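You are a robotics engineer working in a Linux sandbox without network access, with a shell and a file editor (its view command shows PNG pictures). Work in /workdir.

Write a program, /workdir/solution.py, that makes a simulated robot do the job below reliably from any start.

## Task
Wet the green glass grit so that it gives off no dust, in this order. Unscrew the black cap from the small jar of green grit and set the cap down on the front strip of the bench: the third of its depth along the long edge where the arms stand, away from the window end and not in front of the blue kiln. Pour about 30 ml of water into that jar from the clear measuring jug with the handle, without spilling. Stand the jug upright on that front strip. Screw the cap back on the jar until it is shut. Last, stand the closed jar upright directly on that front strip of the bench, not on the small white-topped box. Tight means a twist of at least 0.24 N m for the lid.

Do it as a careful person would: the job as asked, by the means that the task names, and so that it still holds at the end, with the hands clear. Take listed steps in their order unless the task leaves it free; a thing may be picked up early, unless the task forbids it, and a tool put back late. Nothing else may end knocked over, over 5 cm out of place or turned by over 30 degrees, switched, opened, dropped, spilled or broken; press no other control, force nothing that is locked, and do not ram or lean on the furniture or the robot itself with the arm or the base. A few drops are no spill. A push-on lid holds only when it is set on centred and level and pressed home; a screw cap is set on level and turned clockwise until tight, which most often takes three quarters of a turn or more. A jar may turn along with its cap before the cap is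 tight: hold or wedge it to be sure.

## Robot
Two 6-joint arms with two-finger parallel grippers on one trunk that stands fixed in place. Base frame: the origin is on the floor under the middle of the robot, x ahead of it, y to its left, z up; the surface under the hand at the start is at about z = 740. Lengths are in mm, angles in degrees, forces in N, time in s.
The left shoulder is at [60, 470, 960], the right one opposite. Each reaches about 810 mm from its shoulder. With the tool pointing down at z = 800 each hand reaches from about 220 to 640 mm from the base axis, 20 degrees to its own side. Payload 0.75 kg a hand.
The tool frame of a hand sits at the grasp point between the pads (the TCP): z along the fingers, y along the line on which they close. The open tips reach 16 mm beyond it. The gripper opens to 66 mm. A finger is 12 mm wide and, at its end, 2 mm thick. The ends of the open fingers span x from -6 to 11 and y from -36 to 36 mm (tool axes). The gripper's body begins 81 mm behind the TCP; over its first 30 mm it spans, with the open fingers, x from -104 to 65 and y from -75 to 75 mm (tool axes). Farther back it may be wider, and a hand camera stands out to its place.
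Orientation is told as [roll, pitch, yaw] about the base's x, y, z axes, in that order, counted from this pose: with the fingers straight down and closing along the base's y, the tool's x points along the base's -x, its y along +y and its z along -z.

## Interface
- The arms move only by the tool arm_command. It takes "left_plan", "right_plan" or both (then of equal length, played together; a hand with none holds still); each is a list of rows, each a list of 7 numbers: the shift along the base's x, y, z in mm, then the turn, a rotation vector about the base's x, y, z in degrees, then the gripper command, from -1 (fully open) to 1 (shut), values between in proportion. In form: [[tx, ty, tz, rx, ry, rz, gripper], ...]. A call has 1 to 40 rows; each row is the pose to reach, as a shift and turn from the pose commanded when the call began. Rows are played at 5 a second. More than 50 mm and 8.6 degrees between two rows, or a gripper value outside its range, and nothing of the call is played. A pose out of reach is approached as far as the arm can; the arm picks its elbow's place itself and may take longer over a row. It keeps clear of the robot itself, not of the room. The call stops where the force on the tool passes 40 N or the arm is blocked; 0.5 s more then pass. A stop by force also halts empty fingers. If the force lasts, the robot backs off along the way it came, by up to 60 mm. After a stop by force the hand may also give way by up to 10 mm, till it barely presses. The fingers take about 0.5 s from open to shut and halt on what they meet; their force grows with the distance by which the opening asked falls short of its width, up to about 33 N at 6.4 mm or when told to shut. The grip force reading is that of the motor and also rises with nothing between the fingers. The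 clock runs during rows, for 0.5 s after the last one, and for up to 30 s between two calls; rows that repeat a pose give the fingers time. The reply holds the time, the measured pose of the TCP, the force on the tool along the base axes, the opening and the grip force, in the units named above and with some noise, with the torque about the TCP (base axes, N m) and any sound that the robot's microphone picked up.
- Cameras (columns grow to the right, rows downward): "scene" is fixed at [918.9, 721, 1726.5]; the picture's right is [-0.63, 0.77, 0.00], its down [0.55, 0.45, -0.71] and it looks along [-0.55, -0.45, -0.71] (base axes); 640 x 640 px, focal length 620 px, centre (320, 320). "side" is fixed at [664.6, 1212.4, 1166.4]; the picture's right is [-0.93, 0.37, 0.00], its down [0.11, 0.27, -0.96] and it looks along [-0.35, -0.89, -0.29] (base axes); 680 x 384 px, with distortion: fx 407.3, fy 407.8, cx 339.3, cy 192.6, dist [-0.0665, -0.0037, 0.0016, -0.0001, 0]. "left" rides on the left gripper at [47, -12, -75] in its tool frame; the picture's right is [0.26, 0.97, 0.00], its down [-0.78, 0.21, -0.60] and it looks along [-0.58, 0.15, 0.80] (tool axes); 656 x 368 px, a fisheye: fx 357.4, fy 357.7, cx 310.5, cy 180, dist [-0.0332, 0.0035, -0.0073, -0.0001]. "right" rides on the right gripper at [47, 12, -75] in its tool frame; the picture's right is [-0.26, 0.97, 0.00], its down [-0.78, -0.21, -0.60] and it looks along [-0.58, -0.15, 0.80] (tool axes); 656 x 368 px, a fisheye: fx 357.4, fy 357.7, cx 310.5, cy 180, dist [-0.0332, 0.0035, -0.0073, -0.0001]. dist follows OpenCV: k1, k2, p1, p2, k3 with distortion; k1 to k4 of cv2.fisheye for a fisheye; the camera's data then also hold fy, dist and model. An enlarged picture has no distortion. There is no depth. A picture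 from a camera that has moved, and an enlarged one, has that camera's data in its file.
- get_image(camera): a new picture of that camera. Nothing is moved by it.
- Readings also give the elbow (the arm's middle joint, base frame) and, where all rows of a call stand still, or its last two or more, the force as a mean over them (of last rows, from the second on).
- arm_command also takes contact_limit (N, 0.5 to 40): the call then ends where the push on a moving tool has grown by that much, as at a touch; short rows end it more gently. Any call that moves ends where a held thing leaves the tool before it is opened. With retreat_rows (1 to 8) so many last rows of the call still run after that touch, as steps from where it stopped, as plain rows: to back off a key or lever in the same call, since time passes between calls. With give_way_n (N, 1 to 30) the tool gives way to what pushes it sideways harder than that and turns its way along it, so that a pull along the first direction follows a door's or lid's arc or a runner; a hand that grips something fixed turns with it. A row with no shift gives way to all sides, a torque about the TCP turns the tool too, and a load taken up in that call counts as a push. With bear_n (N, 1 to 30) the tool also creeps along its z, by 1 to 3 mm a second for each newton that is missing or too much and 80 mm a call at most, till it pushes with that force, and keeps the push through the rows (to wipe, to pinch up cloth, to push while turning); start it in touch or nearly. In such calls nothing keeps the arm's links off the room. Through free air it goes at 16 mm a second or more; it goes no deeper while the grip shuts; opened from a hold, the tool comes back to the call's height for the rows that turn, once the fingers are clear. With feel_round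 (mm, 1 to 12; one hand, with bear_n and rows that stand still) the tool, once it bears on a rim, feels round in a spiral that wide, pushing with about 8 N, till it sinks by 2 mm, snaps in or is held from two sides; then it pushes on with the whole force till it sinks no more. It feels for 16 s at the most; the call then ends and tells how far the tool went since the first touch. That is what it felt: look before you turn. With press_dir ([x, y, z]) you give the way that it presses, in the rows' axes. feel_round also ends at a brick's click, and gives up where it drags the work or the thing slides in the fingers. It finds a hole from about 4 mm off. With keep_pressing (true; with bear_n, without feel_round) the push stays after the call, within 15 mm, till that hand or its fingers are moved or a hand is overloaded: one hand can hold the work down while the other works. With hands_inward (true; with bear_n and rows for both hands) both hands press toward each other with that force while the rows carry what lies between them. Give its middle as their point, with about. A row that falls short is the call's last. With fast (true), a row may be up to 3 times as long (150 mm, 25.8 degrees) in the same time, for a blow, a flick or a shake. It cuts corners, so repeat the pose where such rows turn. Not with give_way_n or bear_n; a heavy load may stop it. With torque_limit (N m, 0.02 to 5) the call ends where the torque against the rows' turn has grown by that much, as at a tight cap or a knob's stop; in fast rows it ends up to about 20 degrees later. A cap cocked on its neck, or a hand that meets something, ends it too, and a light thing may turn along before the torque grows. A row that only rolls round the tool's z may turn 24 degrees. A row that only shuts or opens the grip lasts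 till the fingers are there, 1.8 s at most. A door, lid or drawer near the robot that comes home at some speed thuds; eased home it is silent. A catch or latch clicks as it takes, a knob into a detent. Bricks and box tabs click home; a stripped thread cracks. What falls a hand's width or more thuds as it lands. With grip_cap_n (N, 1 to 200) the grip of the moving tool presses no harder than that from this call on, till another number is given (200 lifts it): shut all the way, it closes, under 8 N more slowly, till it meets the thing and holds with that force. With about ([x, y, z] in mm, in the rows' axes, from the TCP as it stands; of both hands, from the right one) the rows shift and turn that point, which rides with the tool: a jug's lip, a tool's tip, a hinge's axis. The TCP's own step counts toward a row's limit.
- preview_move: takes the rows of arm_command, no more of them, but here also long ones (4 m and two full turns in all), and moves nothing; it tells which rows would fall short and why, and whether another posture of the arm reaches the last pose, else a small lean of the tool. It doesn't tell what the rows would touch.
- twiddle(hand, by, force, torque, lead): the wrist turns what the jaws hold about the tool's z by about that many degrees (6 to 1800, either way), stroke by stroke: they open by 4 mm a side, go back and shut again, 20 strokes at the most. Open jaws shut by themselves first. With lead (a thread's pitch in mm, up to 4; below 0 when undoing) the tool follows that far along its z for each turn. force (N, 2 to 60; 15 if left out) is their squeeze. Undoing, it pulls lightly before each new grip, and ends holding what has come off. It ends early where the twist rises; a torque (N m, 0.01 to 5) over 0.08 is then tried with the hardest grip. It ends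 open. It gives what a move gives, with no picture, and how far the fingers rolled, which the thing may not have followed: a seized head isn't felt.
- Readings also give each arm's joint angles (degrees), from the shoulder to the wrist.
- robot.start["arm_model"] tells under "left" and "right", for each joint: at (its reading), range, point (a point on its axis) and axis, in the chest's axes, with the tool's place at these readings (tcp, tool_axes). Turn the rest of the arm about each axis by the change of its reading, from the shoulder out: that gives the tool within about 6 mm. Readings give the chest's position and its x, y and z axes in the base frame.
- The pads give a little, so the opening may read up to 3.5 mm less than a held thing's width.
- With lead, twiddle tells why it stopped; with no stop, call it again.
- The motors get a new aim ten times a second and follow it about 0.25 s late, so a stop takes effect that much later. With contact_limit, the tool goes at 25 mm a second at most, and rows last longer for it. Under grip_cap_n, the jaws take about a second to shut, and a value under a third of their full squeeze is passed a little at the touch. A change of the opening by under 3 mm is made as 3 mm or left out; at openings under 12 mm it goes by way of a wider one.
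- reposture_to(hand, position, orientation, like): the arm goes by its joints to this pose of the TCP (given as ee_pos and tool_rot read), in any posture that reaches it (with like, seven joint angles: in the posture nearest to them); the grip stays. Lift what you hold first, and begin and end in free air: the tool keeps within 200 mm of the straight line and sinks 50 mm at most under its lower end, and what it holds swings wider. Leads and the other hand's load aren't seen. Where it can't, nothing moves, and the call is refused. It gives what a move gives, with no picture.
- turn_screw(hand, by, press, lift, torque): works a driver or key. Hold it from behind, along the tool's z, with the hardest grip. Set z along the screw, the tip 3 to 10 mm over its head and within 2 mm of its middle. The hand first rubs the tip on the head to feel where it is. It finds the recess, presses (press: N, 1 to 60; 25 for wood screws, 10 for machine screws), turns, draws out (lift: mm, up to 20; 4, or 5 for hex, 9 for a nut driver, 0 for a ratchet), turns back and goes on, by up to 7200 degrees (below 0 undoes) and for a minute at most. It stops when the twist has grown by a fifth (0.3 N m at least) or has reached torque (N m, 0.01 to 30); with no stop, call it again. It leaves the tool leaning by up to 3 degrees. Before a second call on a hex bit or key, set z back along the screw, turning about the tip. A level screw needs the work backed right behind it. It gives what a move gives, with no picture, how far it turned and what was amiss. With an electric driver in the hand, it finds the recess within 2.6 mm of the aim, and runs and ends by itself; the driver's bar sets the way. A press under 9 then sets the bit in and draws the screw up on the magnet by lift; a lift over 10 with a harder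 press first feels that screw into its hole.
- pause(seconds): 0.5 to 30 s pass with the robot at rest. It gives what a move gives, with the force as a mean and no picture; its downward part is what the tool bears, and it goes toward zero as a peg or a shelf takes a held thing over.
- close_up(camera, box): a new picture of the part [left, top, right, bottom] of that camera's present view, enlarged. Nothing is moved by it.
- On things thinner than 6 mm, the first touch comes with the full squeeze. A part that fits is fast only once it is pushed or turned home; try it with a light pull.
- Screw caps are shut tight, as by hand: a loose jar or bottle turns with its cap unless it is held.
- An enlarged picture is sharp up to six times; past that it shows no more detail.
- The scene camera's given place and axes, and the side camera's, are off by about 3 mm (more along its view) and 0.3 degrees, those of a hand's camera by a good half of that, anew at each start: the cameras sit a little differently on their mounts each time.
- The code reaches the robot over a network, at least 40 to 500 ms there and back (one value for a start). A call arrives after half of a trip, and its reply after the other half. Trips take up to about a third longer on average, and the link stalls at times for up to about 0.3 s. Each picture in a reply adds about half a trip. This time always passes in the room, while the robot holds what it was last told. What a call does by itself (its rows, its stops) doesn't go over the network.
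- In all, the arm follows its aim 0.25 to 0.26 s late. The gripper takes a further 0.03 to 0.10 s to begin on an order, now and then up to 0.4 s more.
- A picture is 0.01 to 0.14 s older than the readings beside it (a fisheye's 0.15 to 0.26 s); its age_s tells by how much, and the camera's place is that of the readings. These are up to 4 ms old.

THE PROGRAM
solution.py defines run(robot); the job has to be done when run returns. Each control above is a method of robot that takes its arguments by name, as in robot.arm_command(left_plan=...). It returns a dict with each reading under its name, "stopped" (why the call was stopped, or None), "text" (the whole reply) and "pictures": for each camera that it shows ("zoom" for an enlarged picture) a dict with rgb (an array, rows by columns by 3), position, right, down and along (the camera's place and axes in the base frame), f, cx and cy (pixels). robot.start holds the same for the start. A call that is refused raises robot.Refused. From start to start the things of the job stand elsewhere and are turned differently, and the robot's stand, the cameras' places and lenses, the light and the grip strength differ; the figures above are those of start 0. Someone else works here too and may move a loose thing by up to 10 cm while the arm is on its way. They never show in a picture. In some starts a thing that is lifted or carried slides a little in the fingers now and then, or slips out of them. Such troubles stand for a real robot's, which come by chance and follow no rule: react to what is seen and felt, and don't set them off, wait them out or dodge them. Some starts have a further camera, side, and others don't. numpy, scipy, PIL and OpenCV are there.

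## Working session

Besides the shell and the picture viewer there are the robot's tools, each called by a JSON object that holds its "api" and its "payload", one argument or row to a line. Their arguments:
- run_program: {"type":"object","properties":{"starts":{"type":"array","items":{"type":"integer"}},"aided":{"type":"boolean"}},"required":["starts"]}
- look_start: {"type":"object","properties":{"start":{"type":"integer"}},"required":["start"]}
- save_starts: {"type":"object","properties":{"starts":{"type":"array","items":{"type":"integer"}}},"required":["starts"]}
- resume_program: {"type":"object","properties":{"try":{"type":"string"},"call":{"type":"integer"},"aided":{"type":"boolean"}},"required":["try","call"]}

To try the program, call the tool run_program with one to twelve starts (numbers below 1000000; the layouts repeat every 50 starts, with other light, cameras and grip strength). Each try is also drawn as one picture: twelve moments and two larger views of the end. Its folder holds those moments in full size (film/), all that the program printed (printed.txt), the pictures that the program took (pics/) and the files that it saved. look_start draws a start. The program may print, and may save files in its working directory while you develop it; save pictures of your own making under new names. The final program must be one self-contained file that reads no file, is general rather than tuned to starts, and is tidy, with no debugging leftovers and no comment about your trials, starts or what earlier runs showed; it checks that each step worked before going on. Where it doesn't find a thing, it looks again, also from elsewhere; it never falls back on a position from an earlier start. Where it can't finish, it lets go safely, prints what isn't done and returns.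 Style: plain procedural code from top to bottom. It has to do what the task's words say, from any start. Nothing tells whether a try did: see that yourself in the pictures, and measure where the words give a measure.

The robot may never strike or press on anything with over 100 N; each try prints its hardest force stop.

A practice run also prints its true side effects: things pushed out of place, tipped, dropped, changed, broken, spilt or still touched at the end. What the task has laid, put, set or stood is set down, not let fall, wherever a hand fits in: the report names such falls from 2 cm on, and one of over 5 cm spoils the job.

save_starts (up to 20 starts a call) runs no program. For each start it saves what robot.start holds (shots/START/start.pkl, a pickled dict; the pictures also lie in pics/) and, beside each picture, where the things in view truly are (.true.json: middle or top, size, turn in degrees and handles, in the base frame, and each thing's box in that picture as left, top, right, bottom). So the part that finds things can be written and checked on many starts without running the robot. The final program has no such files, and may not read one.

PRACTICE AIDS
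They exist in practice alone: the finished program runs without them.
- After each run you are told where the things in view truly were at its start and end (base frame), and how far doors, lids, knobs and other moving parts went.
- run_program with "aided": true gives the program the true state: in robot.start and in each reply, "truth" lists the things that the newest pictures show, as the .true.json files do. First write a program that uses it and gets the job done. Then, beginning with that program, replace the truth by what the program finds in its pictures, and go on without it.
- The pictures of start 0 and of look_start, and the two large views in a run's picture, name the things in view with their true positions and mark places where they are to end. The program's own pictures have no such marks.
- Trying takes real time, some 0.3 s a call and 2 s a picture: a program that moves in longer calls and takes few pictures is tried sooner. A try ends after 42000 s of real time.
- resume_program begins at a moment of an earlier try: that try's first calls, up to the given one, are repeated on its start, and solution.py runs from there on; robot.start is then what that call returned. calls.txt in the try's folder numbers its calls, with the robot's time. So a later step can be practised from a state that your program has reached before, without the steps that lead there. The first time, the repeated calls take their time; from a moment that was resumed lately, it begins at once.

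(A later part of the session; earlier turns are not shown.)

```bash
cd /workdir; cat arm.py
```

```text
"""Wets the green grit: uncaps the small jar, pours 30 ml into it from the jug and screws the cap back on.

The left hand steadies the jar and handles the jug; the right hand handles the cap and watches the pouring.
Both arms are calibrated against the white top of the box that the jar stands on.
Lengths are in mm, angles in degrees. A pose is a position P with a matrix R whose columns are its axes.
"""
import time

import cv2
import numpy as np
from scipy.optimize import least_squares
from scipy.spatial.transform import Rotation

UP = np.array([0., 0., 1.])
LEVEL = np.eye(3)
DOWNWARD = np.diag([-1., 1., -1.])             # tool axes with the fingers straight down
JOINTS = [0, 1, 3, 4, 5, 6]                    # waist, shoulder, elbow, forearm roll, wrist pitch, wrist roll
SLACK = np.array([.08, .9, .2, .1, .06, .12])  # how far friction holds each joint back
SHOULDER = {'left': np.array([60., 470., 0.]), 'right': np.array([60., -470., 0.])}
BENCH = 740.
BOX_TOP = BENCH + 66
S = {}                                         # all that is known about the arms and the things


class Stuck(Exception):
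    """The job cannot go on."""


class Missed(Stuck):
    """A step did not work and is worth another try."""


# ---- Geometry ----

def turn(vector):
    return cv2.Rodrigues(np.radians(np.array(vector, float)))[0]


def rotvec(matrix):
    return Rotation.from_matrix(matrix).as_rotvec(degrees=True)


def norm(v):
    return float(np.linalg.norm(v))


def wrap(degrees):
    return (degrees + 180) % 360 - 180


def heading(degrees):
    a = np.radians(degrees)
    return np.stack([np.cos(a), np.sin(a), 0 * a], -1)


def bearing(v):
    return float(np.degrees(np.arctan2(v[1], v[0])))


def course_to(hand, point):
    return bearing(point - SHOULDER[hand])


def at_height(point, z):
    return np.array([point[0], point[1], z], float)


def aim(course, dip, roll=0.):
    """Tool axes whose fingers point along a compass course, dipped below level and rolled."""
    return turn([0, 0, course]) @ turn([0, dip - 90, 0]) @ DOWNWARD @ turn([0, 0, roll])


# ---- Arms ----

def forward(hand, q, errors=None):
    """Tool pose at joint angles q; errors are six joint offsets, a tool shift and a base shift."""
    model = S['model'][hand]
    angles = q - model['at'] + (0 if errors is None else errors[:6])
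    R, t = np.eye(3), np.zeros(3)
    for axis, angle, point in zip(model['axis'], angles, model['point']):
        step = turn(axis * angle)
        t, R = t + R @ (point - step @ point), R @ step
    P, R = R @ model['tcp'] + t, R @ model['tool']
    return (P, R) if errors is None else (P + R @ errors[6:9] + errors[9:], R)


def joints(hand):
    return np.array(S['now'][hand + '_joint angles'])[JOINTS]


def opening(hand):
    return S['now'][hand + '_opening']


def read_pose(hand):
    now = S['now']
    return (np.array(now[hand + '_ee_pos']),
            Rotation.from_euler('xyz', now[hand + '_tool_rot'], degrees=True).as_matrix() @ DOWNWARD)


def pose(hand):
    """The read tool pose with the calibration applied."""
    q = joints(hand)
    (P, R), (P0, R0), (P1, R1) = read_pose(hand), forward(hand, q), forward(hand, q, S['errors'][hand])
    return P + P1 - P0, R1 @ R0.T @ R


def inverse(hand, P, R, seed=None):
    """Joint angles nearest to the seed that give this pose, and how far they miss it."""
    low, high = S['model'][hand]['range'].T + np.outer([1, -1], [5, 1.5, 5, 5, 3, 5])
    seed = np.clip(joints(hand) if seed is None else seed, low + .1, high - .1)

    def miss(q):
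        p, r = forward(hand, q, S['errors'][hand])
        return np.r_[p - P, 4 * rotvec(r @ R.T)]
    fit = least_squares(miss, seed, bounds=(low, high), xtol=1e-5, max_nfev=40)
    return fit.x, norm(fit.fun)


def call(control, **arguments):
    """Uses a control and keeps its readings."""
    try:
        reply = getattr(S['robot'], control)(**arguments)
    except S['robot'].Refused as refusal:
        raise Missed(str(refusal))
    if 'left_ee_pos' in reply:
        S['now'] = reply
    S['moved'] |= {hand for hand in SHOULDER if hand + '_plan' in arguments or arguments.get('hand') == hand}
    return reply


def check_hold(hand):
    """Notices when the fingers have closed on nothing."""
    what, width = S['holds'][hand]
    if what and opening(hand) < width / 3:
        S['holds'][hand] = None, 0.
        raise Missed('the %s slipped out of the %s hand' % (what, hand))


def sag_of(hand):
    """How far the command has to lead the joints for them to stay where they are."""
    return S['aim'][hand] - joints(hand) - S['slack'][hand]


def follow(hand, path, relax=True, sag=None, **options):
    """Moves through the joint angles of the path, taking up each joint's friction; returns why it stopped, if it did."""
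    q, slack = joints(hand), S['slack'][hand]
    sag = sag_of(hand) if sag is None else sag
    stations = [(S['aim'][hand], slack)]
    for before, after in zip([q] + list(path), path):
        slack = np.clip(slack + 8 * (after - before), -SLACK, SLACK)
        last, goal = stations[-1][0], after + sag + slack
        (P0, R0), (P1, R1) = forward(hand, last), forward(hand, goal)
        n = int(max(norm(P1 - P0) / 46, norm(rotvec(R1 @ R0.T)) / 8.2)) + 1
        stations += [(last + (goal - last) * k / n, slack) for k in range(1, n + 1)]
    stations = stations[1:] + [stations[-1], (path[-1] + sag, 0 * slack)] * relax
    while stations:
        (P0, R0), rows, played = forward(hand, S['aim'][hand]), [], [S['aim'][hand]]
        while stations and len(rows) < 40 and (not rows or norm(rows[-1][3:6]) < 165):
            goal, slack = stations.pop(0)
            P, R = forward(hand, goal)
            rows.append([*map(float, P - P0), *map(float, rotvec(R @ R0.T)), S['grip'][hand]])
            played.append(goal)
        reply = call('arm_command', **{hand + '_plan': rows}, **options)
        S['aim'][hand], S['slack'][hand] = goal, slack
        if 'measured one' in reply['text']:
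            S['aim'][hand], S['slack'][hand] = joints(hand), np.zeros(6)
        elif reply['stopped']:
            way = np.concatenate([np.linspace(a, b, 9) for a, b in zip(played, played[1:])])
            P, R = read_pose(hand)
            misses = [norm(p - P) + norm(rotvec(r @ R.T)) for p, r in (forward(hand, q) for q in way)]
            S['aim'][hand], S['slack'][hand] = way[np.argmin(misses)], np.zeros(6)
        elif 'out of reach' in reply['text']:
            S['aim'][hand], stations = joints(hand) + sag + S['slack'][hand], []
        check_hold(hand)
        if reply['stopped']:
            break
    return reply['stopped']


def eased(n):
    """Fractions of a move that starts and ends gently and takes n rows at full speed."""
    speed = np.ones(n) if n < 3 else np.r_[.3, .7, np.ones(n - 2), .7, .3]
    return np.cumsum(speed) / speed.sum()


def through(hand, poses):
    """Joint path through the poses."""
    path = [joints(hand)]
    for P, R in poses:
        q, miss = inverse(hand, P, R, path[-1])
        if miss > 6:
            raise Missed('the %s arm cannot reach %s' % (hand, np.round(P)))
        path.append(q)
    return path[1:]


def move(hand, P, R, step=30., swing=6., within=None, **options):
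    """Moves the tool along a straight line; with within, corrects until it is that near."""
    for _ in range(4):
        P0, R0 = forward(hand, joints(hand), S['errors'][hand])
        P1 = P + P0 - pose(hand)[0]
        twist = rotvec(R @ R0.T)
        n = int(max(norm(P1 - P0) / step, norm(twist) / swing)) + 1
        path = through(hand, [(P0 + (P1 - P0) * s, turn(twist * s) @ R0) for s in eased(n)])
        stopped = follow(hand, path, **options)
        if stopped or within is None or norm((pose(hand)[0] - P) * [1, 1, .5]) < within:
            break
    return stopped


def shift(hand, by, **options):
    P, R = pose(hand)
    return move(hand, P + by, R, **options)


def travel(hand, q, step=40., swing=7.5):
    """Moves all joints evenly to q."""
    q0 = joints(hand)
    poses = [forward(hand, q0 + (q - q0) * s) for s in np.linspace(0, 1, 11)]
    pace = max(max(norm(a[0] - b[0]) / step, norm(rotvec(a[1] @ b[1].T)) / swing) for a, b in zip(poses, poses[1:]))
    return follow(hand, [q0 + (q - q0) * s for s in eased(int(10 * pace) + 1)])


def reposture(hand, q):
    """Goes to q by the joints, also where the wrist has to bend the other way."""
    P, R = forward(hand, q)
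    orientation = Rotation.from_matrix(R @ DOWNWARD).as_euler('xyz', degrees=True)
    try:
        reply = call('reposture_to', hand=hand, position=P.tolist(), orientation=orientation.tolist(),
                     like=np.insert(q, 2, 0).tolist())
    except Missed:
        print('   REFUSED', q - joints(hand))  # dev
        if q[4] * joints(hand)[4] < 0:
            raise
        return travel(hand, q)
    S['aim'][hand] = joints(hand) if reply['stopped'] else q
    S['slack'][hand] = np.clip(S['aim'][hand] - joints(hand), -SLACK, SLACK)
    check_hold(hand)
    return reply['stopped']


def roll(hand, angle, rise=0., step=8., **options):
    """Turns the last joint alone (clockwise from above is positive), rising as a thread would."""
    q, (P, R) = joints(hand), forward(hand, joints(hand), S['errors'][hand])
    change = inverse(hand, P + rise * UP, R)[0] - q + np.eye(6)[5] * angle
    n = int(abs(angle) / step) + 1
    return follow(hand, [q + change * k / n for k in range(1, n + 1)], **options)


def centre(hand, beyond, goal, within):
    """Brings a point beyond the grasp point to the goal by the waist, the wrist and, if a height is given, the elbow."""
    for _ in range(6):
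        q, (P, R) = joints(hand), pose(hand)
        miss = goal - (P + beyond * R[:, 2])[:len(goal)]
        n = 2 if norm(miss[2:]) < 1.5 else 3
        if n == 2 and norm(miss[:2]) < within:
            return
        steps = np.eye(6)[[0, 4, 2][:n]]
        places = [p + beyond * r[:, 2] for p, r in (forward(hand, q + step) for step in (0, *steps))]
        follow(hand, [q + np.linalg.solve((places[1:] - places[0])[:, :n].T, miss[:n]) @ steps], relax=False)


def fingers(hand, width, rows=3):
    S['grip'][hand] = float(np.clip(1 - width / 33, -1, 1))
    call('arm_command', **{hand + '_plan': [[0, 0, 0, 0, 0, 0, S['grip'][hand]]] * rows})
    return opening(hand)


def begin(robot):
    """Takes the arms' models and the cameras' mounts from the start."""
    start = robot.start
    S.clear()
    S.update(robot=robot, now=start, view=dict(start['pictures']), model={}, mount={}, errors={}, sights={},
             grip={}, aim={}, slack={}, gape={}, holds={}, moved=set(), shut=True)
    chest = np.array(start['chest position'])
    for hand, model in start['arm_model'].items():
        axis = np.array(model['axis'])[JOINTS]
        S['model'][hand] = dict(axis=axis / np.linalg.norm(axis, axis=1)[:, None], at=np.array(model['at'])[JOINTS],
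                                point=np.array(model['point'])[JOINTS] + chest, tcp=model['tcp'] + chest,
                                range=np.array(model['range'])[JOINTS],
                                tool=Rotation.from_matrix(np.array(model['tool_axes']).T).as_matrix())
        picture, (P, R) = start['pictures'][hand], read_pose(hand)
        S['mount'][hand] = (R.T @ (picture['position'] - P), camera_axes(picture) @ R)
        S['errors'][hand], S['sights'][hand], S['grip'][hand] = np.zeros(12), [], -1.
        S['aim'][hand], S['slack'][hand] = inverse(hand, P, DOWNWARD)[0], np.zeros(6)
        S['gape'][hand], S['holds'][hand] = 66, (None, 0.)


# ---- Cameras ----

def camera_axes(picture):
    return np.array([picture['right'], picture['down'], picture['along']])


def project(picture, points):
    d = (points - picture['position']) @ camera_axes(picture).T
    x, y, z = d[..., 0], d[..., 1], d[..., 2]
    if picture.get('model') == 'fisheye':
        r, k = np.hypot(x, y) + 1e-9, picture['dist']
        t = np.minimum(np.arctan2(r, z), 1.4)
        scale = t * (1 + k[0] * t ** 2 + k[1] * t ** 4 + k[2] * t ** 6 + k[3] * t ** 8) / r
    else:
        scale = 1 / np.maximum(z, 1.)
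    return np.stack([picture['cx'] + picture['f'] * x * scale,
                     picture['cy'] + picture.get('fy', picture['f']) * y * scale], -1)


def sample(image, uv):
    """The image's values at any array of pixel places."""
    flat = uv.reshape(-1, 2).astype(np.float32) - .5
    grid = np.resize(flat, (len(flat) // 1024 + 1, 1024, 2))
    values = cv2.remap(image, grid, None, cv2.INTER_LINEAR, borderMode=cv2.BORDER_REPLICATE)
    return values.reshape((-1,) + image.shape[2:])[:len(flat)].reshape(uv.shape[:-1] + image.shape[2:])


def inside(picture, uv, margin=3):
    return ((uv > margin) & (uv < np.array(picture['rgb'].shape[1::-1]) - margin)).all(-1)


def shifted(picture, by, R, about):
    """The picture with its camera shifted, and turned about a point."""
    return dict(picture, position=about + by + R @ (picture['position'] - about),
                **{axis: R @ picture[axis] for axis in ('right', 'down', 'along')})


def corrected(camera, picture):
    if camera not in S['model']:
        return picture
    (P0, R0), (P1, R1) = read_pose(camera), pose(camera)
    return shifted(picture, P1 - P0, R1 @ R0.T, P0)


def settle(camera):
    """A picture is older than its readings, so a hand that has just moved has to stand for a moment."""
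    if camera in S['moved']:
        time.sleep(.4)
        S['moved'].clear()


def look(camera):
    settle(camera)
    S['view'][camera] = corrected(camera, call('get_image', camera=camera)['pictures'][camera])
    return S['view'][camera]


def zoom(camera, point, radius):
    """An enlarged picture of what lies within the radius of the point."""
    settle(camera)
    view = S['view'][camera]
    if camera in S['model']:
        (P, R), (place, axes) = pose(camera), S['mount'][camera]
        view = dict(view, position=P + R @ place, **dict(zip(('right', 'down', 'along'), axes @ R.T)))
    size = np.array(view['rgb'].shape[1::-1])
    half = radius * view['f'] / norm(point - view['position'])
    middle = np.clip(project(view, point), 10, size - 10)
    box = np.r_[np.maximum(middle - half, 0), np.minimum(middle + half, size)]
    return corrected(camera, call('close_up', camera=camera, box=box.tolist())['pictures']['zoom'])
```

```bash
cd /workdir; cat see.py; cat build.py; cat wrap_full.py; cat chk.py; cat t72.py
```

```text
from arm import *


# ---- Finding things by their outlines: rows of a point and a tangent, as seen from an eye in the thing's own frame ----

REVERSE = np.array([1, 1, 1, -1, -1, -1])
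NOT_BLACK = np.float32([-.5, 2, -.5])
CAP_SEAT = 64.5  # height of the tight cap's lower rim over the jar's foot


def edge_field(picture, blur, sided):
    """For each pixel, how clearly an edge runs through it: a vector at twice its angle or, if sided, along it."""
    key = ('field', blur, sided)
    if key not in picture:
        shade = cv2.GaussianBlur(np.log(picture['rgb'].astype(np.float32) + 15), (0, 0), .9)
        gx, gy = cv2.Sobel(shade, -1, 1, 0), cv2.Sobel(shade, -1, 0, 1)
        if sided:
            gx, gy = gx @ NOT_BLACK, gy @ NOT_BLACK
            field = np.dstack([gy, -gx]) / np.sqrt(gx ** 2 + gy ** 2 + .3)[..., None]
        else:
            xx, yy, xy = (gx * gx).sum(2), (gy * gy).sum(2), (gx * gy).sum(2)
            field = np.dstack([yy - xx, -2 * xy]) / (xx + yy + 5 * np.median(xx + yy) + 1e-6)[..., None]
        picture[key] = cv2.GaussianBlur(field, (0, 0), blur)
    return picture[key]


def support(picture, points, tangents, slop, sided=False):
    """How well the picture shows an edge along each tangent, give or take slop millimetres; if sided, dark on its left."""
    distance = norm(points.reshape(-1, 3).mean(0) - picture['position'])
    blur = float(np.clip(round(slop * picture['f'] / distance), 1, 6))
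    uv = project(picture, points)
    t = project(picture, points + .3 * tangents) - uv
    u, v = np.moveaxis(t / (np.linalg.norm(t, axis=-1, keepdims=True) + 1e-9), -1, 0)
    u, v = (u, v) if sided else (u * u - v * v, 2 * u * v)
    field = sample(edge_field(picture, blur, sided), uv)
    return (field[..., 0] * u + field[..., 1] * v) * inside(picture, uv)


def arc(radius, z, first=0., last=355., n=72):
    a = np.linspace(first, last, n)
    return np.c_[radius * heading(a) + z * UP, heading(a + 90)]


def line(start, end, n):
    start, end = np.array(start, float), np.array(end, float)
    return np.c_[np.linspace(start, end, n), np.tile((end - start) / norm(end - start), (n, 1))]


def visible_half(eye, radius):
    """The bearings between which an upright cylinder's wall faces the eye."""
    half = np.degrees(np.arccos(min(radius / max(norm(eye[:2]), 1e-3), 1)))
    return bearing(eye) - half, bearing(eye) + half


def cap_outline(eye):
    first, last = visible_half(eye, 22)
    return np.r_[arc(21.9, 12.5, last, first + 360, 50), arc(21.9, 12.3, first, last, 14), arc(22.1, .3, first, last, 30)]


def skirt_outline(eye):
    """What the hand at the jar sees of a cap just over it, each edge with its dark side on the left."""
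    first, last = visible_half(eye, 22)
    left, right = (line(22.1 * heading(a) + UP, 22.1 * heading(a) + 11 * UP, 10) for a in (first, last))
    return np.r_[arc(22.1, .3, first, last, 50), arc(22, 11.5, first, last, 30) * REVERSE, left * REVERSE, right]


def collar_outline(eye):
    first, last = visible_half(eye, 22)
    return np.r_[arc(22, 60, first, last, 30), arc(22, 61, last, first + 360, 30), arc(19, 61.2, first, last, 20),
                 arc(19, 60, last + 20, first + 340, 20)]


def near_collar_outline(eye):
    """The near half of the jar's dark collar, each edge with its dark side on the left."""
    first, last = visible_half(eye, 22)
    return np.r_[arc(22, 60, first - 10, last + 10, 50), arc(19, 61.2, first, last, 30) * REVERSE]


def jar_body_outline(eye):
    sides = [line(26 * heading(a) + 6 * UP, 26 * heading(a) + 44 * UP, 8) for a in visible_half(eye, 26)]
    return np.concatenate(sides + [arc(25, .5, *visible_half(eye, 26), 14)])


def open_jar_outline(eye):
    return np.r_[collar_outline(eye), jar_body_outline(eye)]


def shut_jar_outline(eye):
    return np.r_[cap_outline(eye - CAP_SEAT * UP) + np.r_[CAP_SEAT * UP, 0, 0, 0], collar_outline(eye)[:30],
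                 jar_body_outline(eye)]


def curve(points):
    tangents = np.gradient(points, axis=0)
    return np.c_[points, tangents / np.linalg.norm(tangents, axis=1)[:, None]]


def jug_wall(z):
    return 50.3 + z * 9.7 / 145


def jug_body_outline(eye):
    """The jug's rim, sides and foot, as they look however it is turned."""
    sides = []
    for k in (0, 1):
        foot, top = (jug_wall(z) * heading(visible_half(eye, 50.3 + 9.7 / 145 * eye[2])[k]) + z * UP for z in (8, 130))
        sides.append(line(foot, top, 16))
    return np.concatenate([arc(59.3, 144.3, n=60), arc(49.8, 1, *visible_half(eye, 50), 14)] + sides)


def jug_outline(eye):
    """The jug in its own frame: z up from the foot, x toward the handle."""
    phi = np.r_[np.arange(-180, -40, 7.), np.arange(-40, 40, 3.), np.arange(40, 180, 7.)]
    rim = curve((59.3 + 11.7 * np.exp(-(phi / 16.5) ** 2))[:, None] * heading(180 + phi) + 144.3 * UP)
    marks = [arc(jug_wall(z), z, -110, -104, 3) for z in (120.5, 107.3, 94, 80, 65.7, 50.7)]
    spine = np.r_[line([95, 0, 34], [95, 0, 116], 16), line([66, 0, 131.5], [84, 0, 131.5], 4)]
    edge = np.cross(spine[:, 3:], spine[:, :3] - eye) * [5.5, 11, 5.5]
    edge = np.c_[edge / np.linalg.norm(edge, axis=1)[:, None] * [5.5, 11, 5.5], 0 * edge]
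    return np.concatenate([rim, jug_body_outline(eye)[60:], spine + edge, spine - edge] + marks)


def fit(pictures, outline, P, R, spread, sided=False):
    """Pose near (P, R) at which the outline best matches the pictures' edges, and the match from 0 to 1."""
    random, spread = np.random.default_rng(0), np.array(spread, float)
    mean, cov = np.zeros(6), np.diag(spread ** 2)
    for slop in (spread[:3].max() / 2.5, 0):
        shapes = [outline((picture['position'] - P - mean[:3]) @ turn(mean[3:]) @ R) for picture in pictures]
        for count in (600, 300, 200, 200, 150, 150, 150, 150):
            x = random.multivariate_normal(mean, cov, count) * (spread > 0)
            axes = (Rotation.from_rotvec(x[:, 3:], degrees=True).as_matrix() @ R).transpose(0, 2, 1)
            places = P + x[:, None, :3]
            score = np.mean([support(picture, shape[:, :3] @ axes + places, shape[:, 3:] @ axes, slop, sided).mean(1)
                             for picture, shape in zip(pictures, shapes)], 0)
            score -= (np.maximum(abs(x) / (spread + 1e-9) - 2.5, 0) ** 2).sum(1)
            best = x[np.argsort(-score)[:16]]
            cov = .75 * (best - mean).T @ (best - mean) / 16 + .15 * cov
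            mean = best.mean(0)
        cov = 6 * cov + np.diag((spread * .03) ** 2)
    return P + mean[:3], turn(mean[3:]) @ R, float(score.max())


def scan(picture, outline, around, reach, step):
    """The likeliest places of an upright thing on a level grid around a point."""
    ticks = np.arange(-reach, reach + 1, step)
    grid = around + np.stack(np.meshgrid(ticks, ticks, [0.]), -1)[:, :, 0]
    score = np.zeros(grid.shape[:2])
    for i in range(0, len(ticks), 12):
        for j in range(0, len(ticks), 12):
            tile = grid[i:i + 12, j:j + 12]
            shape = outline(picture['position'] - tile.mean((0, 1)))
            score[i:i + 12, j:j + 12] = support(picture, tile[:, :, None] + shape[:, :3], shape[:, 3:], step / 2).mean(-1)
    peaks = score == cv2.dilate(score, np.ones((7, 7)))
    return grid[peaks][np.argsort(-score[peaks])[:4]]


def locate(picture, outline, around, reach):
    """Place, axes and match of an upright thing near a point."""
    found = []
    if outline is jug_outline:
        for P in scan(picture, jug_body_outline, around, reach, 4.):
            P = fit([picture], jug_body_outline, P, LEVEL, [3, 3, 3, 0, 0, 0])[0]
            turns = [turn(yaw * UP) for yaw in range(0, 360, 4)]
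            R = max(turns, key=lambda R: match_at(picture, outline, P, R, 1.5))
            found.append(fit([picture], outline, P, R, [2, 2, 2, 0, 0, 2]))
    else:
        for P in scan(picture, outline, around, reach, 2.5):
            found.append(fit([picture], outline, P, LEVEL, [2, 2, 1.5, 0, 0, 0]))
    return max(found, key=lambda f: f[2])


def match_at(picture, outline, P, R, slop=0.):
    shape = outline((picture['position'] - P) @ R)
    return float(support(picture, shape[:, :3] @ R.T + P, shape[:, 3:] @ R.T, slop).mean())


# ---- The box, and calibration against it ----

def box_outline(box):
    """Points along the edges of the box's white top, and the outward direction at each."""
    t = np.linspace(-.92, .92, 24)
    points = [[55 * s, 85 * a, 0] for s in (1, -1) for a in t] + [[55 * a, 85 * s, 0] for s in (1, -1) for a in t]
    outward = np.repeat([[1., 0, 0], [-1, 0, 0], [0, 1, 0], [0, -1, 0]], len(t), 0)
    R = turn([0, 0, box[2]])
    return np.array(points) @ R.T + at_height(box, BOX_TOP), outward @ R.T


def box_top_outline(eye):
    points, outward = box_outline(np.zeros(3))
    return np.c_[points, np.cross(UP, outward)]


def find_box(picture):
    """Middle and turn of the white top that has something green on it, or None."""
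    grid = np.stack(np.meshgrid(np.arange(120, 680, 2.), np.arange(-480, 320, 2.), [BOX_TOP]), -1)[:, :, 0]
    white = np.log(sample(picture['rgb'].min(2).astype(np.float32), project(picture, grid)) + 20)
    r, g, b = np.moveaxis(sample(picture['rgb'].astype(np.float32), project(picture, grid + 15 * UP)) + 10, 2, 0)
    green = cv2.dilate(cv2.blur(np.clip(4 * (g / np.maximum(r, b) - 1.08), 0, 1), (15, 15)), np.ones((25, 25)))
    weight = (.4 + np.minimum(2 * green, .6)) * inside(picture, project(picture, grid))
    found = []
    for yaw in range(-90, 90, 5):
        points, outward = box_outline([0, 0, yaw])
        kernel = np.zeros((121, 121), np.float32)
        for side in (-1, 1):
            u, v = np.round((points + 5 * side * outward)[:, :2] / 2 + 60).astype(int).T
            kernel[v, u] = -side / len(points)
        score = cv2.filter2D(white, -1, kernel) * weight
        found.append((score.max(), yaw, *grid.reshape(-1, 3)[score.argmax(), :2]))
    score, yaw, x, y = max(found)
    if score < .3:
        return None
    P, R, _ = fit([picture], box_top_outline, np.array([x, y, 0]), turn(yaw * UP), [1.5, 1.5, 0, 0, 0, 1.5])
    return np.array([P[0], P[1], bearing(R[:, 0])])


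def fit_box(picture, camera, x, prior):
    """Refines x until camera(x) shows the box's top where the picture does; None if too little of it is seen."""
    points, outward = box_outline(S['box'])
    white = picture['rgb'].min(2).astype(np.float32)
    for reach in (14, 7, 3, 2):
        view = camera(x)
        uv = project(view, points)
        along = project(view, points + np.cross(UP, outward)) - uv
        n = along[:, ::-1] * [1, -1] / (np.linalg.norm(along, axis=1)[:, None] + 1e-9)
        n *= np.sign(((project(view, points + outward) - uv) * n).sum(1))[:, None]
        s = np.arange(-reach, reach + .01, .25)
        far, near, past, beyond = (sample(white, uv[:, None] + n[:, None] * (s + d)[:, None]) for d in (-3, -.8, .8, 2.5))
        level = np.percentile(sample(white, project(view, points - 6 * outward)), 80)
        drop = (near - past) * (far > .72 * level) * (beyond < .93 * far)
        edge = uv + n * s[drop.argmax(1)][:, None]
        good = (drop.max(1) > .06 * level) & inside(picture, edge)

        def miss(x):
            return ((project(camera(x), points) - edge) * n).sum(1)[good]
        x = least_squares(lambda x: np.r_[miss(x), prior * x], x, loss='cauchy', f_scale=reach / 4).x
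    good[good] = abs(miss(x)) < .8
    print('   box', np.round(x, 1), good.reshape(4, -1).sum(1))  # dev
    return x if good.reshape(4, -1).sum(1).min() >= 7 and good.sum() >= 50 else None


def sight_box(hand):
    """Measures the hand's true pose from the box in its picture and refits the arm's calibration."""
    picture, tcp = look(hand), pose(hand)[0]
    spread = 4 if S['sights'][hand] else 12
    points, outward = box_outline(S['box'])
    soft = cv2.GaussianBlur(picture['rgb'].min(2).astype(np.float32), (0, 0), 2)
    offsets = np.arange(-spread, spread + .1, .75) * picture['f'] / 57.3
    shifts = np.stack(np.meshgrid(offsets, offsets), -1).reshape(-1, 1, 2)
    best, seen = -np.inf, None
    for angle in np.arange(-spread, spread + .1, 2.):
        view = shifted(picture, 0, turn(angle * picture['along']), picture['position'])
        score = np.minimum(sample(soft, project(view, points - 5 * outward) + shifts)
                           - sample(soft, project(view, points + 5 * outward) + shifts), 80).mean(1)
        if score.max() > best:
            best, seen = score.max(), project(view, points) + shifts[score.argmax()]

    def camera(x):
        return shifted(picture, x[:3], turn(x[3:]), tcp)
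    prior = np.repeat([.02, .03], 3)
    x = least_squares(lambda x: np.r_[(project(camera(x), points) - seen).ravel() * .05, 3 * prior * x], np.zeros(6)).x
    x = fit_box(picture, camera, x, prior)
    if x is None or norm(x[:3]) > (14 if S['sights'][hand] else 50):
        return False
    P, R = forward(hand, joints(hand), S['errors'][hand])
    S['sights'][hand] = S['sights'][hand][-5:] + [(joints(hand), P + x[:3], turn(x[3:]) @ R)]

    def miss(errors):
        terms = []
        for q, P, R in S['sights'][hand]:
            p, r = forward(hand, q, errors)
            terms.append(np.r_[(p - P) / 2, rotvec(r @ R.T) / .4])
        return np.concatenate(terms[:-1] + [4 * terms[-1], errors / [.7, .7, .7, 3, 2, 5, 4, 4, 4, 10, 10, 4]])
    S['errors'][hand] = least_squares(miss, S['errors'][hand]).x
    return True


def across(picture, point, change):
    """The part of a point's shift that the picture can tell, which is that across the line of sight."""
    sight = point - picture['position']
    return change - sight * (change @ sight) / (sight @ sight)


# ---- Water level and the cap's seat ----

WALL = np.arange(2, 42, .2)  # heights at which the jar's wall is read
GRIT = 23.                   # height of the grit
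GREEN = np.float32([-1, 2, -1])


def unrolled(picture, foot):
    """The logarithm of the colours on the jar's near wall, in rows at the heights WALL."""
    points = foot + 23.5 * heading(bearing(picture['position'] - foot) + np.arange(-50, 50, .5)) + WALL[:, None, None] * UP
    return sample(np.log(cv2.GaussianBlur(picture['rgb'].astype(np.float32), (0, 0), 1.2) + 8), project(picture, points))


def register(before, now):
    """The second image shifted onto the first, and how alike they are."""
    scores = cv2.matchTemplate(now @ GREEN, (before @ GREEN)[8:-8, 8:-8], cv2.TM_CCOEFF_NORMED)
    _, alike, _, peak = cv2.minMaxLoc(cv2.resize(scores, None, fx=5, fy=5, interpolation=cv2.INTER_CUBIC))
    u, v = 8 - (np.array(peak) - 2) / 5
    return cv2.warpAffine(now, np.float32([[1, 0, u], [0, 1, v]]), now.shape[1::-1], borderMode=cv2.BORDER_REPLICATE), alike


def water_line(before, now, least):
    """The height of the water: grit pales under it, most at its edge, and over the grit it shows as a bright band."""
    green = before @ GREEN - np.percentile((before @ GREEN)[WALL < GRIT], 10)
    weight = np.clip(green, 0, .5) ** 2 * (WALL < GRIT)[:, None]
    paled = (np.clip((before - now) @ GREEN / np.maximum(green, .15), -.1, .7) * weight).sum(1) / (weight.sum(1) + 2)
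    score = paled + .03 * np.cumsum((np.clip(paled, 0, .28) - .16) * (WALL > least)) - (WALL < least - 1)
    level = max(WALL[score.argmax()], least) if paled[score.argmax()] > .25 else least
    if level < GRIT / 2:
        return level
    lighter = cv2.blur((now - before).mean(2), (1, 5))
    over = WALL[:-20] - GRIT
    band = (np.median(lighter[:-20] - lighter[20:], 1) - .008 * over) * (over > 0)
    return max(WALL[band.argmax()] - 1, level) if band.max() > .06 else level


def neck_shades(picture, foot, low, high, half):
    """How light the near side of the jar's top is, in rows a quarter of a millimetre apart."""
    points = foot + 22 * heading(bearing(picture['position'] - foot) + np.arange(-half, half, 1.5))
    shade = np.log(picture['rgb'].astype(np.float32) + 15) @ NOT_BLACK
    return sample(shade, project(picture, points + np.arange(low, high, .25)[:, None, None] * UP))


def slit(picture, foot):
    """How clearly light shows between the jar's collar and a cap that is nearly down."""
    rows = neck_shades(picture, foot, 59.5, 72, 40)
    return float(np.clip(np.minimum(rows[10:-10] - rows[:-20], rows[10:-10] - rows[20:]), -.1, .5).mean(1).max())


def bare_neck(picture, foot):
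    """The height of the light band between the jar's dark collar and the dark cap."""
    rows = cv2.blur(neck_shades(picture, foot, 52, 90, 30), (3, 3))
    banks = np.maximum(np.minimum.accumulate(rows), np.minimum.accumulate(rows[::-1])[::-1])
    return float((rows - banks > .5).sum(0).mean() / 4)
import re
parts=[]
for f in ('arm.py','see.py','job.py'):
    lines=[l for l in open(f).read().split('\n') if not l.endswith('# dev') and not re.match(r'from (arm|see) import \*',l)]
    parts.append('\n'.join(lines).strip('\n'))
s='\n\n\n'.join(parts)+'\n'
open('final.py','w').write(s)
compile(s,'final.py','exec')
print(len(s.split('\n')),'lines; long:',[(i+1,len(l)) for i,l in enumerate(s.split('\n')) if len(l)>124])
import sys,os; sys.path.insert(0,'/workdir')
import arm, see, job, devt
def run(robot):
    arm.begin(robot); devt.install(see,job); devt.dev(lambda: job.work(job.STEPS))
import sys,glob,json,cv2,numpy as np
rows=[]
dirs=[d for a in sys.argv[1:] for d in sorted(glob.glob('runs/%s*'%a))]
for d in dirs:
    calls=[l.split() for l in open(d+'/calls.txt') if l.strip()]
    pics=sorted(p for p in glob.glob(d+'/pics/*.png') if '/000_' not in p)
    shots=[c for c in calls if c[3] in('get_image','close_up')]
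    assert len(shots)==len(pics),(len(shots),len(pics))
    at={int(c[0]):p for c,p in zip(shots,pics)}
    kind={int(c[0]):c[3] for c in calls}; t={int(c[0]):float(c[1]) for c in calls}
    gauges=[n for n in at if kind[n]=='close_up' and kind.get(n-1)=='arm_command' and 1.0<t[n]-t[n-1]<2.2]
    first=gauges[0]; dry=first-2
    left=[p for p in pics if p.endswith('left.png')][-1]
    ims=[]
    for p in (at[dry],at[gauges[-1]],left,pics[-1]):
        im=cv2.imread(p)
        if p.endswith('left.png'): im=im[20:340,150:470]
        ims.append(cv2.resize(im,(330,330),interpolation=cv2.INTER_AREA))
    cv2.putText(ims[0],d[5:]+' '+open(d+'/printed.txt').read().strip().split('\n')[-1][:18],(4,16),0,.45,(0,255,255),1)
    rows.append(np.hstack(ims))
cv2.imwrite('view/chk.png',np.vstack(rows))
import pickle,json,glob,os,numpy as np,arm,see,sys
from multiprocessing import Pool
np.set_printoptions(precision=1,suppress=True,linewidth=200)
def one(n):
    st=pickle.load(open('shots/%d/start.pkl'%n,'rb'))
    T=None
    for f in glob.glob('shots/%d/pics/*.true.json'%(n%50))+glob.glob('shots/%d/pics/*.true.json'%n):
        j=json.load(open(f)); j=j if isinstance(j,list) else j.get('things',j)
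        for t in j:
            if t['name']=='dark lens box': T=np.r_[t['centre'][:2],0]
    o='%4d %s cam %s'%(n,T[:2],np.round(st['pictures']['scene']['position']))
    bad=False
    for cam in ('scene','right','left'):
        b=see.find_box(st['pictures'][cam])
        e=None if b is None else b-T
        o+='  %s %s'%(cam,e)
        if cam=='scene': bad=e is None or np.hypot(*e[:2])>9 or abs(e[2])>1.2
    return o+(' <<<' if bad else '')
with Pool(4) as p:
    for o in p.imap(one,sorted(int(x) for x in os.listdir('shots') if int(x)>=50)): print(o)
```

```bash
cd /workdir; ls runs | tail -30; cmp solution.py final.py && echo same; d=$(ls -d runs/045*1003); ls $d; tail -40 $d/out.txt; sed -n 440,458p job.py; cat devt.py
```

```text
039_start218
039_start219
039_start221
040_start222
040_start225
040_start228
040_start231
040_start234
040_start237
041_start1003
041_start123430
041_start2017
041_start250019
041_start31333
041_start4226
041_start500009
041_start60006
041_start777712
041_start88815
041_start9921
041_start999932
042_start1003
043_start1003
044_start1003
045_start1003
045_start304
045_start317
045_start329
045_start331
045_start60
same
calls.txt
cp_brought.pkl
cp_jug.pkl
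cp_open_jar.pkl
cp_poured.pkl
cp_ready_jug.pkl
cp_survey.pkl
cp_wet_grit.pkl
film
film.png
log.stream
out.txt
pics
printed.txt
solution.py
state.pkl
         true  jug [488, 274, 908, 73, 48]
131 252.9 l reposture<go           [ 329.9  330.  1037. ] q [ 27.2  -9.2 105.2   2.6  84.1   5.2] F [-0.3, -0.5, -9.8] [-0.06, -0.35, 0.05] o 35.7
         true  jug [570, 218, 797, 5, 86]
132 255.2 r reposture<watch        [ 490.9 -351.6  985.5] q [   6.4   23.5   74.7   21.3   88.9 -113.3] F [-18.0, -1.5, -4.2] [-0.1, -0.19, -0.1] o 65.8
         true  jug [568, 218, 797, 5, 86]
133 256.4 l fingers<gape           [ 329.9  330.1 1038.6] q [ 27.2  -9.3 105.1   2.6  84.2   5.2] F [-0.4, 0.2, -7.6] [-0.23, -0.21, -0.01] o 65.5
134 257.6 l reposture<go           [ 356.6  290.5 1059.9] q [31.  -2.6 93.6  2.5 87.3  5.4] F [-12.0, 8.1, -8.7] [-0.13, -0.34, 0.02] o 65.5
   examine left jug [504.9 233.3 729.1] [ 26.8  18.6 -10.9] -173 0.19
   examine left jug [406.9  87.3 742.9] [-0.3  0.6  2.9] 157 0.28
   examine left jug [560.8  50.1 742.6] [-2.4  2.4  2.6] 147 0.2
   examine left jug [562.8  47.9 741.2] [-21.4   0.2   1.2] 148 0.2
   examine scene jug [595.3 234.6 744.8] [2.2 3.9 4.8] -45 0.24
   examine scene jug [603.8 274.7 747.3] [4.7 5.  7.3] -37 0.25
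   examine scene jug [349.9 321.6 733. ] [-6.3 -5.1 -7. ] -112 0.25
144 265.9 l reposture<go           [ 350.6  356.9 1056.5] q [ 20.9  -8.4 100.7   2.6  87.4   5.1] F [15.1, -5.8, 6.4] [-0.03, 0.38, -0.01] o 65.5
   examine left jug [461.9 120.2 748.2] [0.8 0.4 8.2] 1 0.25
   examine left jug [492.6 251.3 749.2] [-4.6 -9.4  9.2] -63 0.26
   examine left jug [451.9 150.6 746.9] [ 20.8 -17.1   6.9] -11 0.24
   examine scene jug [594.8 233.5 743.3] [1.7 2.7 3.3] -44 0.24
   examine scene jug [356.2 326.4 741.8] [ 0.  -0.4  1.8] -112 0.25
   examine scene jug [600.8 272.  746. ] [-1.4  2.3  6. ] -45 0.27
153 273.4 l reposture<go           [ 291.3  264.9 1055.4] q [ 41.7  -8.4 100.9   2.5  87.2   5.8] F [6.5, -5.3, 0.3] [0.19, 0.19, -0.05] o 65.5
   examine left jug [586.  336.3 730.7] [ 1.8  0.6 -9.3] 15 0.28
   examine left jug [476.3 226.1 740.7] [-2.9 -1.6  0.7] -135 0.2
   examine left jug [302.6  52.4 730.2] [-5.6  7.7 -9.8] -31 0.25
   examine scene jug [593.5 236.3 745.2] [0.3 5.6 5.2] -46 0.22
   examine scene jug [606.2 278.4 752.1] [ 7.   8.7 12.1] -36 0.25
   examine scene jug [353.6 325.7 737.4] [-2.6 -1.  -2.6] -111 0.26
162 281.2 l reposture<go           [ 415.6  251.5 1059.3] q [31.1 11.4 75.9  2.6 91.2  5.2] F [-17.0, 8.9, -9.1] [-0.22, -0.28, 0.01] o 65.5
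   examine left jug [467.2  44.7 732. ] [ 3. -3. -8.] 147 0.2
   examine left jug [557.8 242.8 744.7] [-2.4  0.1  4.7] 94 0.23
   examine left jug [561.7 243.4 733.6] [-13.5  -2.3  -6.4] 112 0.24
   examine scene jug [594.5 232.9 742.4] [1.3 2.2 2.4] -45 0.24
   examine scene jug [352.8 324.9 736.5] [-0.4  1.2 -3.5] -111 0.26
   examine scene jug [600.  270.5 744.4] [-2.1  0.8  4.4] -45 0.27
TROUBLE stand_jug the jug is nowhere to be seen
While standing the jug on the front strip: the jug is nowhere to be seen.
171 289.9 r reposture<go           [ 331.9 -329.2 1041.6] q [ 27.7  -8.4 103.   -0.7  85.8  -3.5] F [13.2, 6.4, 6.0] [-0.13, 0.46, 0.0] o 65.8
172 291.5 l reposture<go           [ 332.   327.6 1041.8] q [ 27.4  -9.1 104.1   2.6  84.5   5.3] F [13.6, -8.2, 5.9] [0.08, 0.3, -0.03] o 65.5
Stopped. Not done: standing the jug on the front strip; screwing the cap back on; standing the jar on the front strip.


def handle_pose(back, up):
    """The left hand's pose at the jug's handle, or so far back and up from it."""
    R = aim(S['handle'] - 90, 6)
    return S['jug'] + 95 * heading(S['handle']) + (98 + up) * UP + (4 - back) * R[:, 2], R


def take_jug():
    """Grips the jug's handle with the left hand, while the right one checks that the jug is still there."""
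    gape('left', 36)
    go('left', *handle_pose(60, 140), [30, 5, 150, 5, -65, 0])
    confirm_jug('right')
    move('left', *handle_pose(45, 0), within=4)
    confirm_jug('right')
    move('left', *handle_pose(0, 0), step=12, within=4)
    grip('left', 'handle', 3, 12)
    P, R = pose('left')
    S['hang'] = R.T @ (S['jug'] - P), R.T @ turn(S['handle'] * UP) @ turn([0, -2.5, 0])
"""dev only: logging wrappers"""
import sys, time, pickle, traceback, numpy as np
import arm
from arm import S
LOG=[]; T0=time.time()
def store(e):
    with open('log.stream','ab') as f: pickle.dump(e,f)
def install(*mods):
    raw_call, raw_look, raw_zoom = arm.call, arm.look, arm.zoom
    def call(control, **a):
        r=raw_call(control, **a); S['calls']=S.get('calls',0)+1
        if 'truth' in r:
            jars=[t for t in r['truth'] if t['name']=='lid']
            T={t['name']:t for t in r['truth'] if t['name']!='lid'}
            for t in jars:
                if t['centre'][0]<S.get('jarx',600)+200: T['lid']=t
            S['truth']=T
        if control not in ('get_image','close_up'):
            h='left' if 'left_plan' in a or a.get('hand')=='left' else 'right'
            f=sys._getframe(1); names=[]
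            while f and len(names)<3:
                if f.f_code.co_name not in ('follow','call'): names.append(f.f_code.co_name)
                f=f.f_back
            p,R=arm.pose(h)
            print('%3d %5.1f %s %-22s'%(S['calls'],r['t'],h[0],'<'.join(names[:2])),np.round(p,1),'q',arm.joints(h),'F',r[h+'_wrist_force'],r[h+'_wrist_torque'],'o',r[h+'_opening'])
            if h=='right' and S['holds']['left'][0]=='jar': print('          left',np.round(arm.pose('left')[0],1),r['left_wrist_force'],r['left_opening'])
            extra=[l for l in r['text'].split('\n') if not l.startswith(('left_','right_','chest','t:')) and 'joints allow' not in l and 'stops so far' not in l]
            if extra: print('   >>',extra)
            watch()
        return r
    def keep(cam,p):
        store(dict(tag=sys._getframe(2).f_code.co_name,camera=cam,call=S['calls'],picture=p,truth=S.get('truth'),errors=dict(S['errors']),box=S.get('box'),
            now={k:v for k,v in S['now'].items() if k not in('pictures','truth')},poses={h:arm.pose(h) for h in('left','right')})); watch()
    def look(c): p=raw_look(c); keep(c,p); return p
    def zoom(c,*a): p=raw_zoom(c,*a); keep(c+'_zoom',p); return p
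    for m in (arm,)+mods: m.call,m.look,m.zoom=call,look,zoom
LAST={}
def watch():
    o=''
    for n in ('green frit jar','lid','measuring jug','dark lens box'):
        t=S.get('truth',{}).get(n)
        if not t: continue
        v=[*t['centre'],t['yaw'],t['tilt']]
        if n not in LAST or np.abs(np.array(v)-LAST[n]).max()>1.5:
            LAST[n]=v; o+='  %s %s'%(n.split()[-1],[int(x) for x in v])
    if o: print('         true'+o)
def dev(body):
    np.set_printoptions(precision=1,suppress=True,linewidth=250)
    out,sys.stdout=sys.stdout,open('out.txt','w',buffering=1)
    st=S['robot'].start
    if 'truth' in st and 'truth' not in S:
        S['truth']={t['name']:t for t in st['truth'] if t['name']!='lid'}; S['jarx']=S['truth']['green frit jar']['centre'][0]
    try: body()
    except Exception:
        traceback.print_exc(file=sys.stdout); traceback.print_exc(file=out,limit=-2)
    sys.stdout.flush(); sys.stdout=out
    pickle.dump({k:v for k,v in S.items() if k!='robot'},open('state.pkl','wb'))
def checkpoint(name):
    print('CHECKPOINT',name,S['calls'],'real',round(time.time()-T0)); sys.stdout.flush()
    pickle.dump({k:v for k,v in S.items() if k!='robot'},open('cp_%s.pkl'%name,'wb'))
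def restore(robot,run,name):
    S.update(pickle.load(open('/workdir/runs/%s/cp_%s.pkl'%(run,name),'rb')),robot=robot)
    if 'left_ee_pos' in robot.start: S['now']=robot.start
def offline(run,name=None):
    np.set_printoptions(precision=1,suppress=True,linewidth=250)
    S.update(pickle.load(open('/workdir/runs/%s/%s.pkl'%(run,'cp_'+name if name else 'state'),'rb')))
    return load(run)
def load(run):
    import os
    d='/workdir/runs/%s/'%run
    if os.path.exists(d+'log.pkl'): return pickle.load(open(d+'log.pkl','rb'))
    L=[]
    with open(d+'log.stream','rb') as f:
        while True:
            try: L.append(pickle.load(f))
            except Exception: return L
```

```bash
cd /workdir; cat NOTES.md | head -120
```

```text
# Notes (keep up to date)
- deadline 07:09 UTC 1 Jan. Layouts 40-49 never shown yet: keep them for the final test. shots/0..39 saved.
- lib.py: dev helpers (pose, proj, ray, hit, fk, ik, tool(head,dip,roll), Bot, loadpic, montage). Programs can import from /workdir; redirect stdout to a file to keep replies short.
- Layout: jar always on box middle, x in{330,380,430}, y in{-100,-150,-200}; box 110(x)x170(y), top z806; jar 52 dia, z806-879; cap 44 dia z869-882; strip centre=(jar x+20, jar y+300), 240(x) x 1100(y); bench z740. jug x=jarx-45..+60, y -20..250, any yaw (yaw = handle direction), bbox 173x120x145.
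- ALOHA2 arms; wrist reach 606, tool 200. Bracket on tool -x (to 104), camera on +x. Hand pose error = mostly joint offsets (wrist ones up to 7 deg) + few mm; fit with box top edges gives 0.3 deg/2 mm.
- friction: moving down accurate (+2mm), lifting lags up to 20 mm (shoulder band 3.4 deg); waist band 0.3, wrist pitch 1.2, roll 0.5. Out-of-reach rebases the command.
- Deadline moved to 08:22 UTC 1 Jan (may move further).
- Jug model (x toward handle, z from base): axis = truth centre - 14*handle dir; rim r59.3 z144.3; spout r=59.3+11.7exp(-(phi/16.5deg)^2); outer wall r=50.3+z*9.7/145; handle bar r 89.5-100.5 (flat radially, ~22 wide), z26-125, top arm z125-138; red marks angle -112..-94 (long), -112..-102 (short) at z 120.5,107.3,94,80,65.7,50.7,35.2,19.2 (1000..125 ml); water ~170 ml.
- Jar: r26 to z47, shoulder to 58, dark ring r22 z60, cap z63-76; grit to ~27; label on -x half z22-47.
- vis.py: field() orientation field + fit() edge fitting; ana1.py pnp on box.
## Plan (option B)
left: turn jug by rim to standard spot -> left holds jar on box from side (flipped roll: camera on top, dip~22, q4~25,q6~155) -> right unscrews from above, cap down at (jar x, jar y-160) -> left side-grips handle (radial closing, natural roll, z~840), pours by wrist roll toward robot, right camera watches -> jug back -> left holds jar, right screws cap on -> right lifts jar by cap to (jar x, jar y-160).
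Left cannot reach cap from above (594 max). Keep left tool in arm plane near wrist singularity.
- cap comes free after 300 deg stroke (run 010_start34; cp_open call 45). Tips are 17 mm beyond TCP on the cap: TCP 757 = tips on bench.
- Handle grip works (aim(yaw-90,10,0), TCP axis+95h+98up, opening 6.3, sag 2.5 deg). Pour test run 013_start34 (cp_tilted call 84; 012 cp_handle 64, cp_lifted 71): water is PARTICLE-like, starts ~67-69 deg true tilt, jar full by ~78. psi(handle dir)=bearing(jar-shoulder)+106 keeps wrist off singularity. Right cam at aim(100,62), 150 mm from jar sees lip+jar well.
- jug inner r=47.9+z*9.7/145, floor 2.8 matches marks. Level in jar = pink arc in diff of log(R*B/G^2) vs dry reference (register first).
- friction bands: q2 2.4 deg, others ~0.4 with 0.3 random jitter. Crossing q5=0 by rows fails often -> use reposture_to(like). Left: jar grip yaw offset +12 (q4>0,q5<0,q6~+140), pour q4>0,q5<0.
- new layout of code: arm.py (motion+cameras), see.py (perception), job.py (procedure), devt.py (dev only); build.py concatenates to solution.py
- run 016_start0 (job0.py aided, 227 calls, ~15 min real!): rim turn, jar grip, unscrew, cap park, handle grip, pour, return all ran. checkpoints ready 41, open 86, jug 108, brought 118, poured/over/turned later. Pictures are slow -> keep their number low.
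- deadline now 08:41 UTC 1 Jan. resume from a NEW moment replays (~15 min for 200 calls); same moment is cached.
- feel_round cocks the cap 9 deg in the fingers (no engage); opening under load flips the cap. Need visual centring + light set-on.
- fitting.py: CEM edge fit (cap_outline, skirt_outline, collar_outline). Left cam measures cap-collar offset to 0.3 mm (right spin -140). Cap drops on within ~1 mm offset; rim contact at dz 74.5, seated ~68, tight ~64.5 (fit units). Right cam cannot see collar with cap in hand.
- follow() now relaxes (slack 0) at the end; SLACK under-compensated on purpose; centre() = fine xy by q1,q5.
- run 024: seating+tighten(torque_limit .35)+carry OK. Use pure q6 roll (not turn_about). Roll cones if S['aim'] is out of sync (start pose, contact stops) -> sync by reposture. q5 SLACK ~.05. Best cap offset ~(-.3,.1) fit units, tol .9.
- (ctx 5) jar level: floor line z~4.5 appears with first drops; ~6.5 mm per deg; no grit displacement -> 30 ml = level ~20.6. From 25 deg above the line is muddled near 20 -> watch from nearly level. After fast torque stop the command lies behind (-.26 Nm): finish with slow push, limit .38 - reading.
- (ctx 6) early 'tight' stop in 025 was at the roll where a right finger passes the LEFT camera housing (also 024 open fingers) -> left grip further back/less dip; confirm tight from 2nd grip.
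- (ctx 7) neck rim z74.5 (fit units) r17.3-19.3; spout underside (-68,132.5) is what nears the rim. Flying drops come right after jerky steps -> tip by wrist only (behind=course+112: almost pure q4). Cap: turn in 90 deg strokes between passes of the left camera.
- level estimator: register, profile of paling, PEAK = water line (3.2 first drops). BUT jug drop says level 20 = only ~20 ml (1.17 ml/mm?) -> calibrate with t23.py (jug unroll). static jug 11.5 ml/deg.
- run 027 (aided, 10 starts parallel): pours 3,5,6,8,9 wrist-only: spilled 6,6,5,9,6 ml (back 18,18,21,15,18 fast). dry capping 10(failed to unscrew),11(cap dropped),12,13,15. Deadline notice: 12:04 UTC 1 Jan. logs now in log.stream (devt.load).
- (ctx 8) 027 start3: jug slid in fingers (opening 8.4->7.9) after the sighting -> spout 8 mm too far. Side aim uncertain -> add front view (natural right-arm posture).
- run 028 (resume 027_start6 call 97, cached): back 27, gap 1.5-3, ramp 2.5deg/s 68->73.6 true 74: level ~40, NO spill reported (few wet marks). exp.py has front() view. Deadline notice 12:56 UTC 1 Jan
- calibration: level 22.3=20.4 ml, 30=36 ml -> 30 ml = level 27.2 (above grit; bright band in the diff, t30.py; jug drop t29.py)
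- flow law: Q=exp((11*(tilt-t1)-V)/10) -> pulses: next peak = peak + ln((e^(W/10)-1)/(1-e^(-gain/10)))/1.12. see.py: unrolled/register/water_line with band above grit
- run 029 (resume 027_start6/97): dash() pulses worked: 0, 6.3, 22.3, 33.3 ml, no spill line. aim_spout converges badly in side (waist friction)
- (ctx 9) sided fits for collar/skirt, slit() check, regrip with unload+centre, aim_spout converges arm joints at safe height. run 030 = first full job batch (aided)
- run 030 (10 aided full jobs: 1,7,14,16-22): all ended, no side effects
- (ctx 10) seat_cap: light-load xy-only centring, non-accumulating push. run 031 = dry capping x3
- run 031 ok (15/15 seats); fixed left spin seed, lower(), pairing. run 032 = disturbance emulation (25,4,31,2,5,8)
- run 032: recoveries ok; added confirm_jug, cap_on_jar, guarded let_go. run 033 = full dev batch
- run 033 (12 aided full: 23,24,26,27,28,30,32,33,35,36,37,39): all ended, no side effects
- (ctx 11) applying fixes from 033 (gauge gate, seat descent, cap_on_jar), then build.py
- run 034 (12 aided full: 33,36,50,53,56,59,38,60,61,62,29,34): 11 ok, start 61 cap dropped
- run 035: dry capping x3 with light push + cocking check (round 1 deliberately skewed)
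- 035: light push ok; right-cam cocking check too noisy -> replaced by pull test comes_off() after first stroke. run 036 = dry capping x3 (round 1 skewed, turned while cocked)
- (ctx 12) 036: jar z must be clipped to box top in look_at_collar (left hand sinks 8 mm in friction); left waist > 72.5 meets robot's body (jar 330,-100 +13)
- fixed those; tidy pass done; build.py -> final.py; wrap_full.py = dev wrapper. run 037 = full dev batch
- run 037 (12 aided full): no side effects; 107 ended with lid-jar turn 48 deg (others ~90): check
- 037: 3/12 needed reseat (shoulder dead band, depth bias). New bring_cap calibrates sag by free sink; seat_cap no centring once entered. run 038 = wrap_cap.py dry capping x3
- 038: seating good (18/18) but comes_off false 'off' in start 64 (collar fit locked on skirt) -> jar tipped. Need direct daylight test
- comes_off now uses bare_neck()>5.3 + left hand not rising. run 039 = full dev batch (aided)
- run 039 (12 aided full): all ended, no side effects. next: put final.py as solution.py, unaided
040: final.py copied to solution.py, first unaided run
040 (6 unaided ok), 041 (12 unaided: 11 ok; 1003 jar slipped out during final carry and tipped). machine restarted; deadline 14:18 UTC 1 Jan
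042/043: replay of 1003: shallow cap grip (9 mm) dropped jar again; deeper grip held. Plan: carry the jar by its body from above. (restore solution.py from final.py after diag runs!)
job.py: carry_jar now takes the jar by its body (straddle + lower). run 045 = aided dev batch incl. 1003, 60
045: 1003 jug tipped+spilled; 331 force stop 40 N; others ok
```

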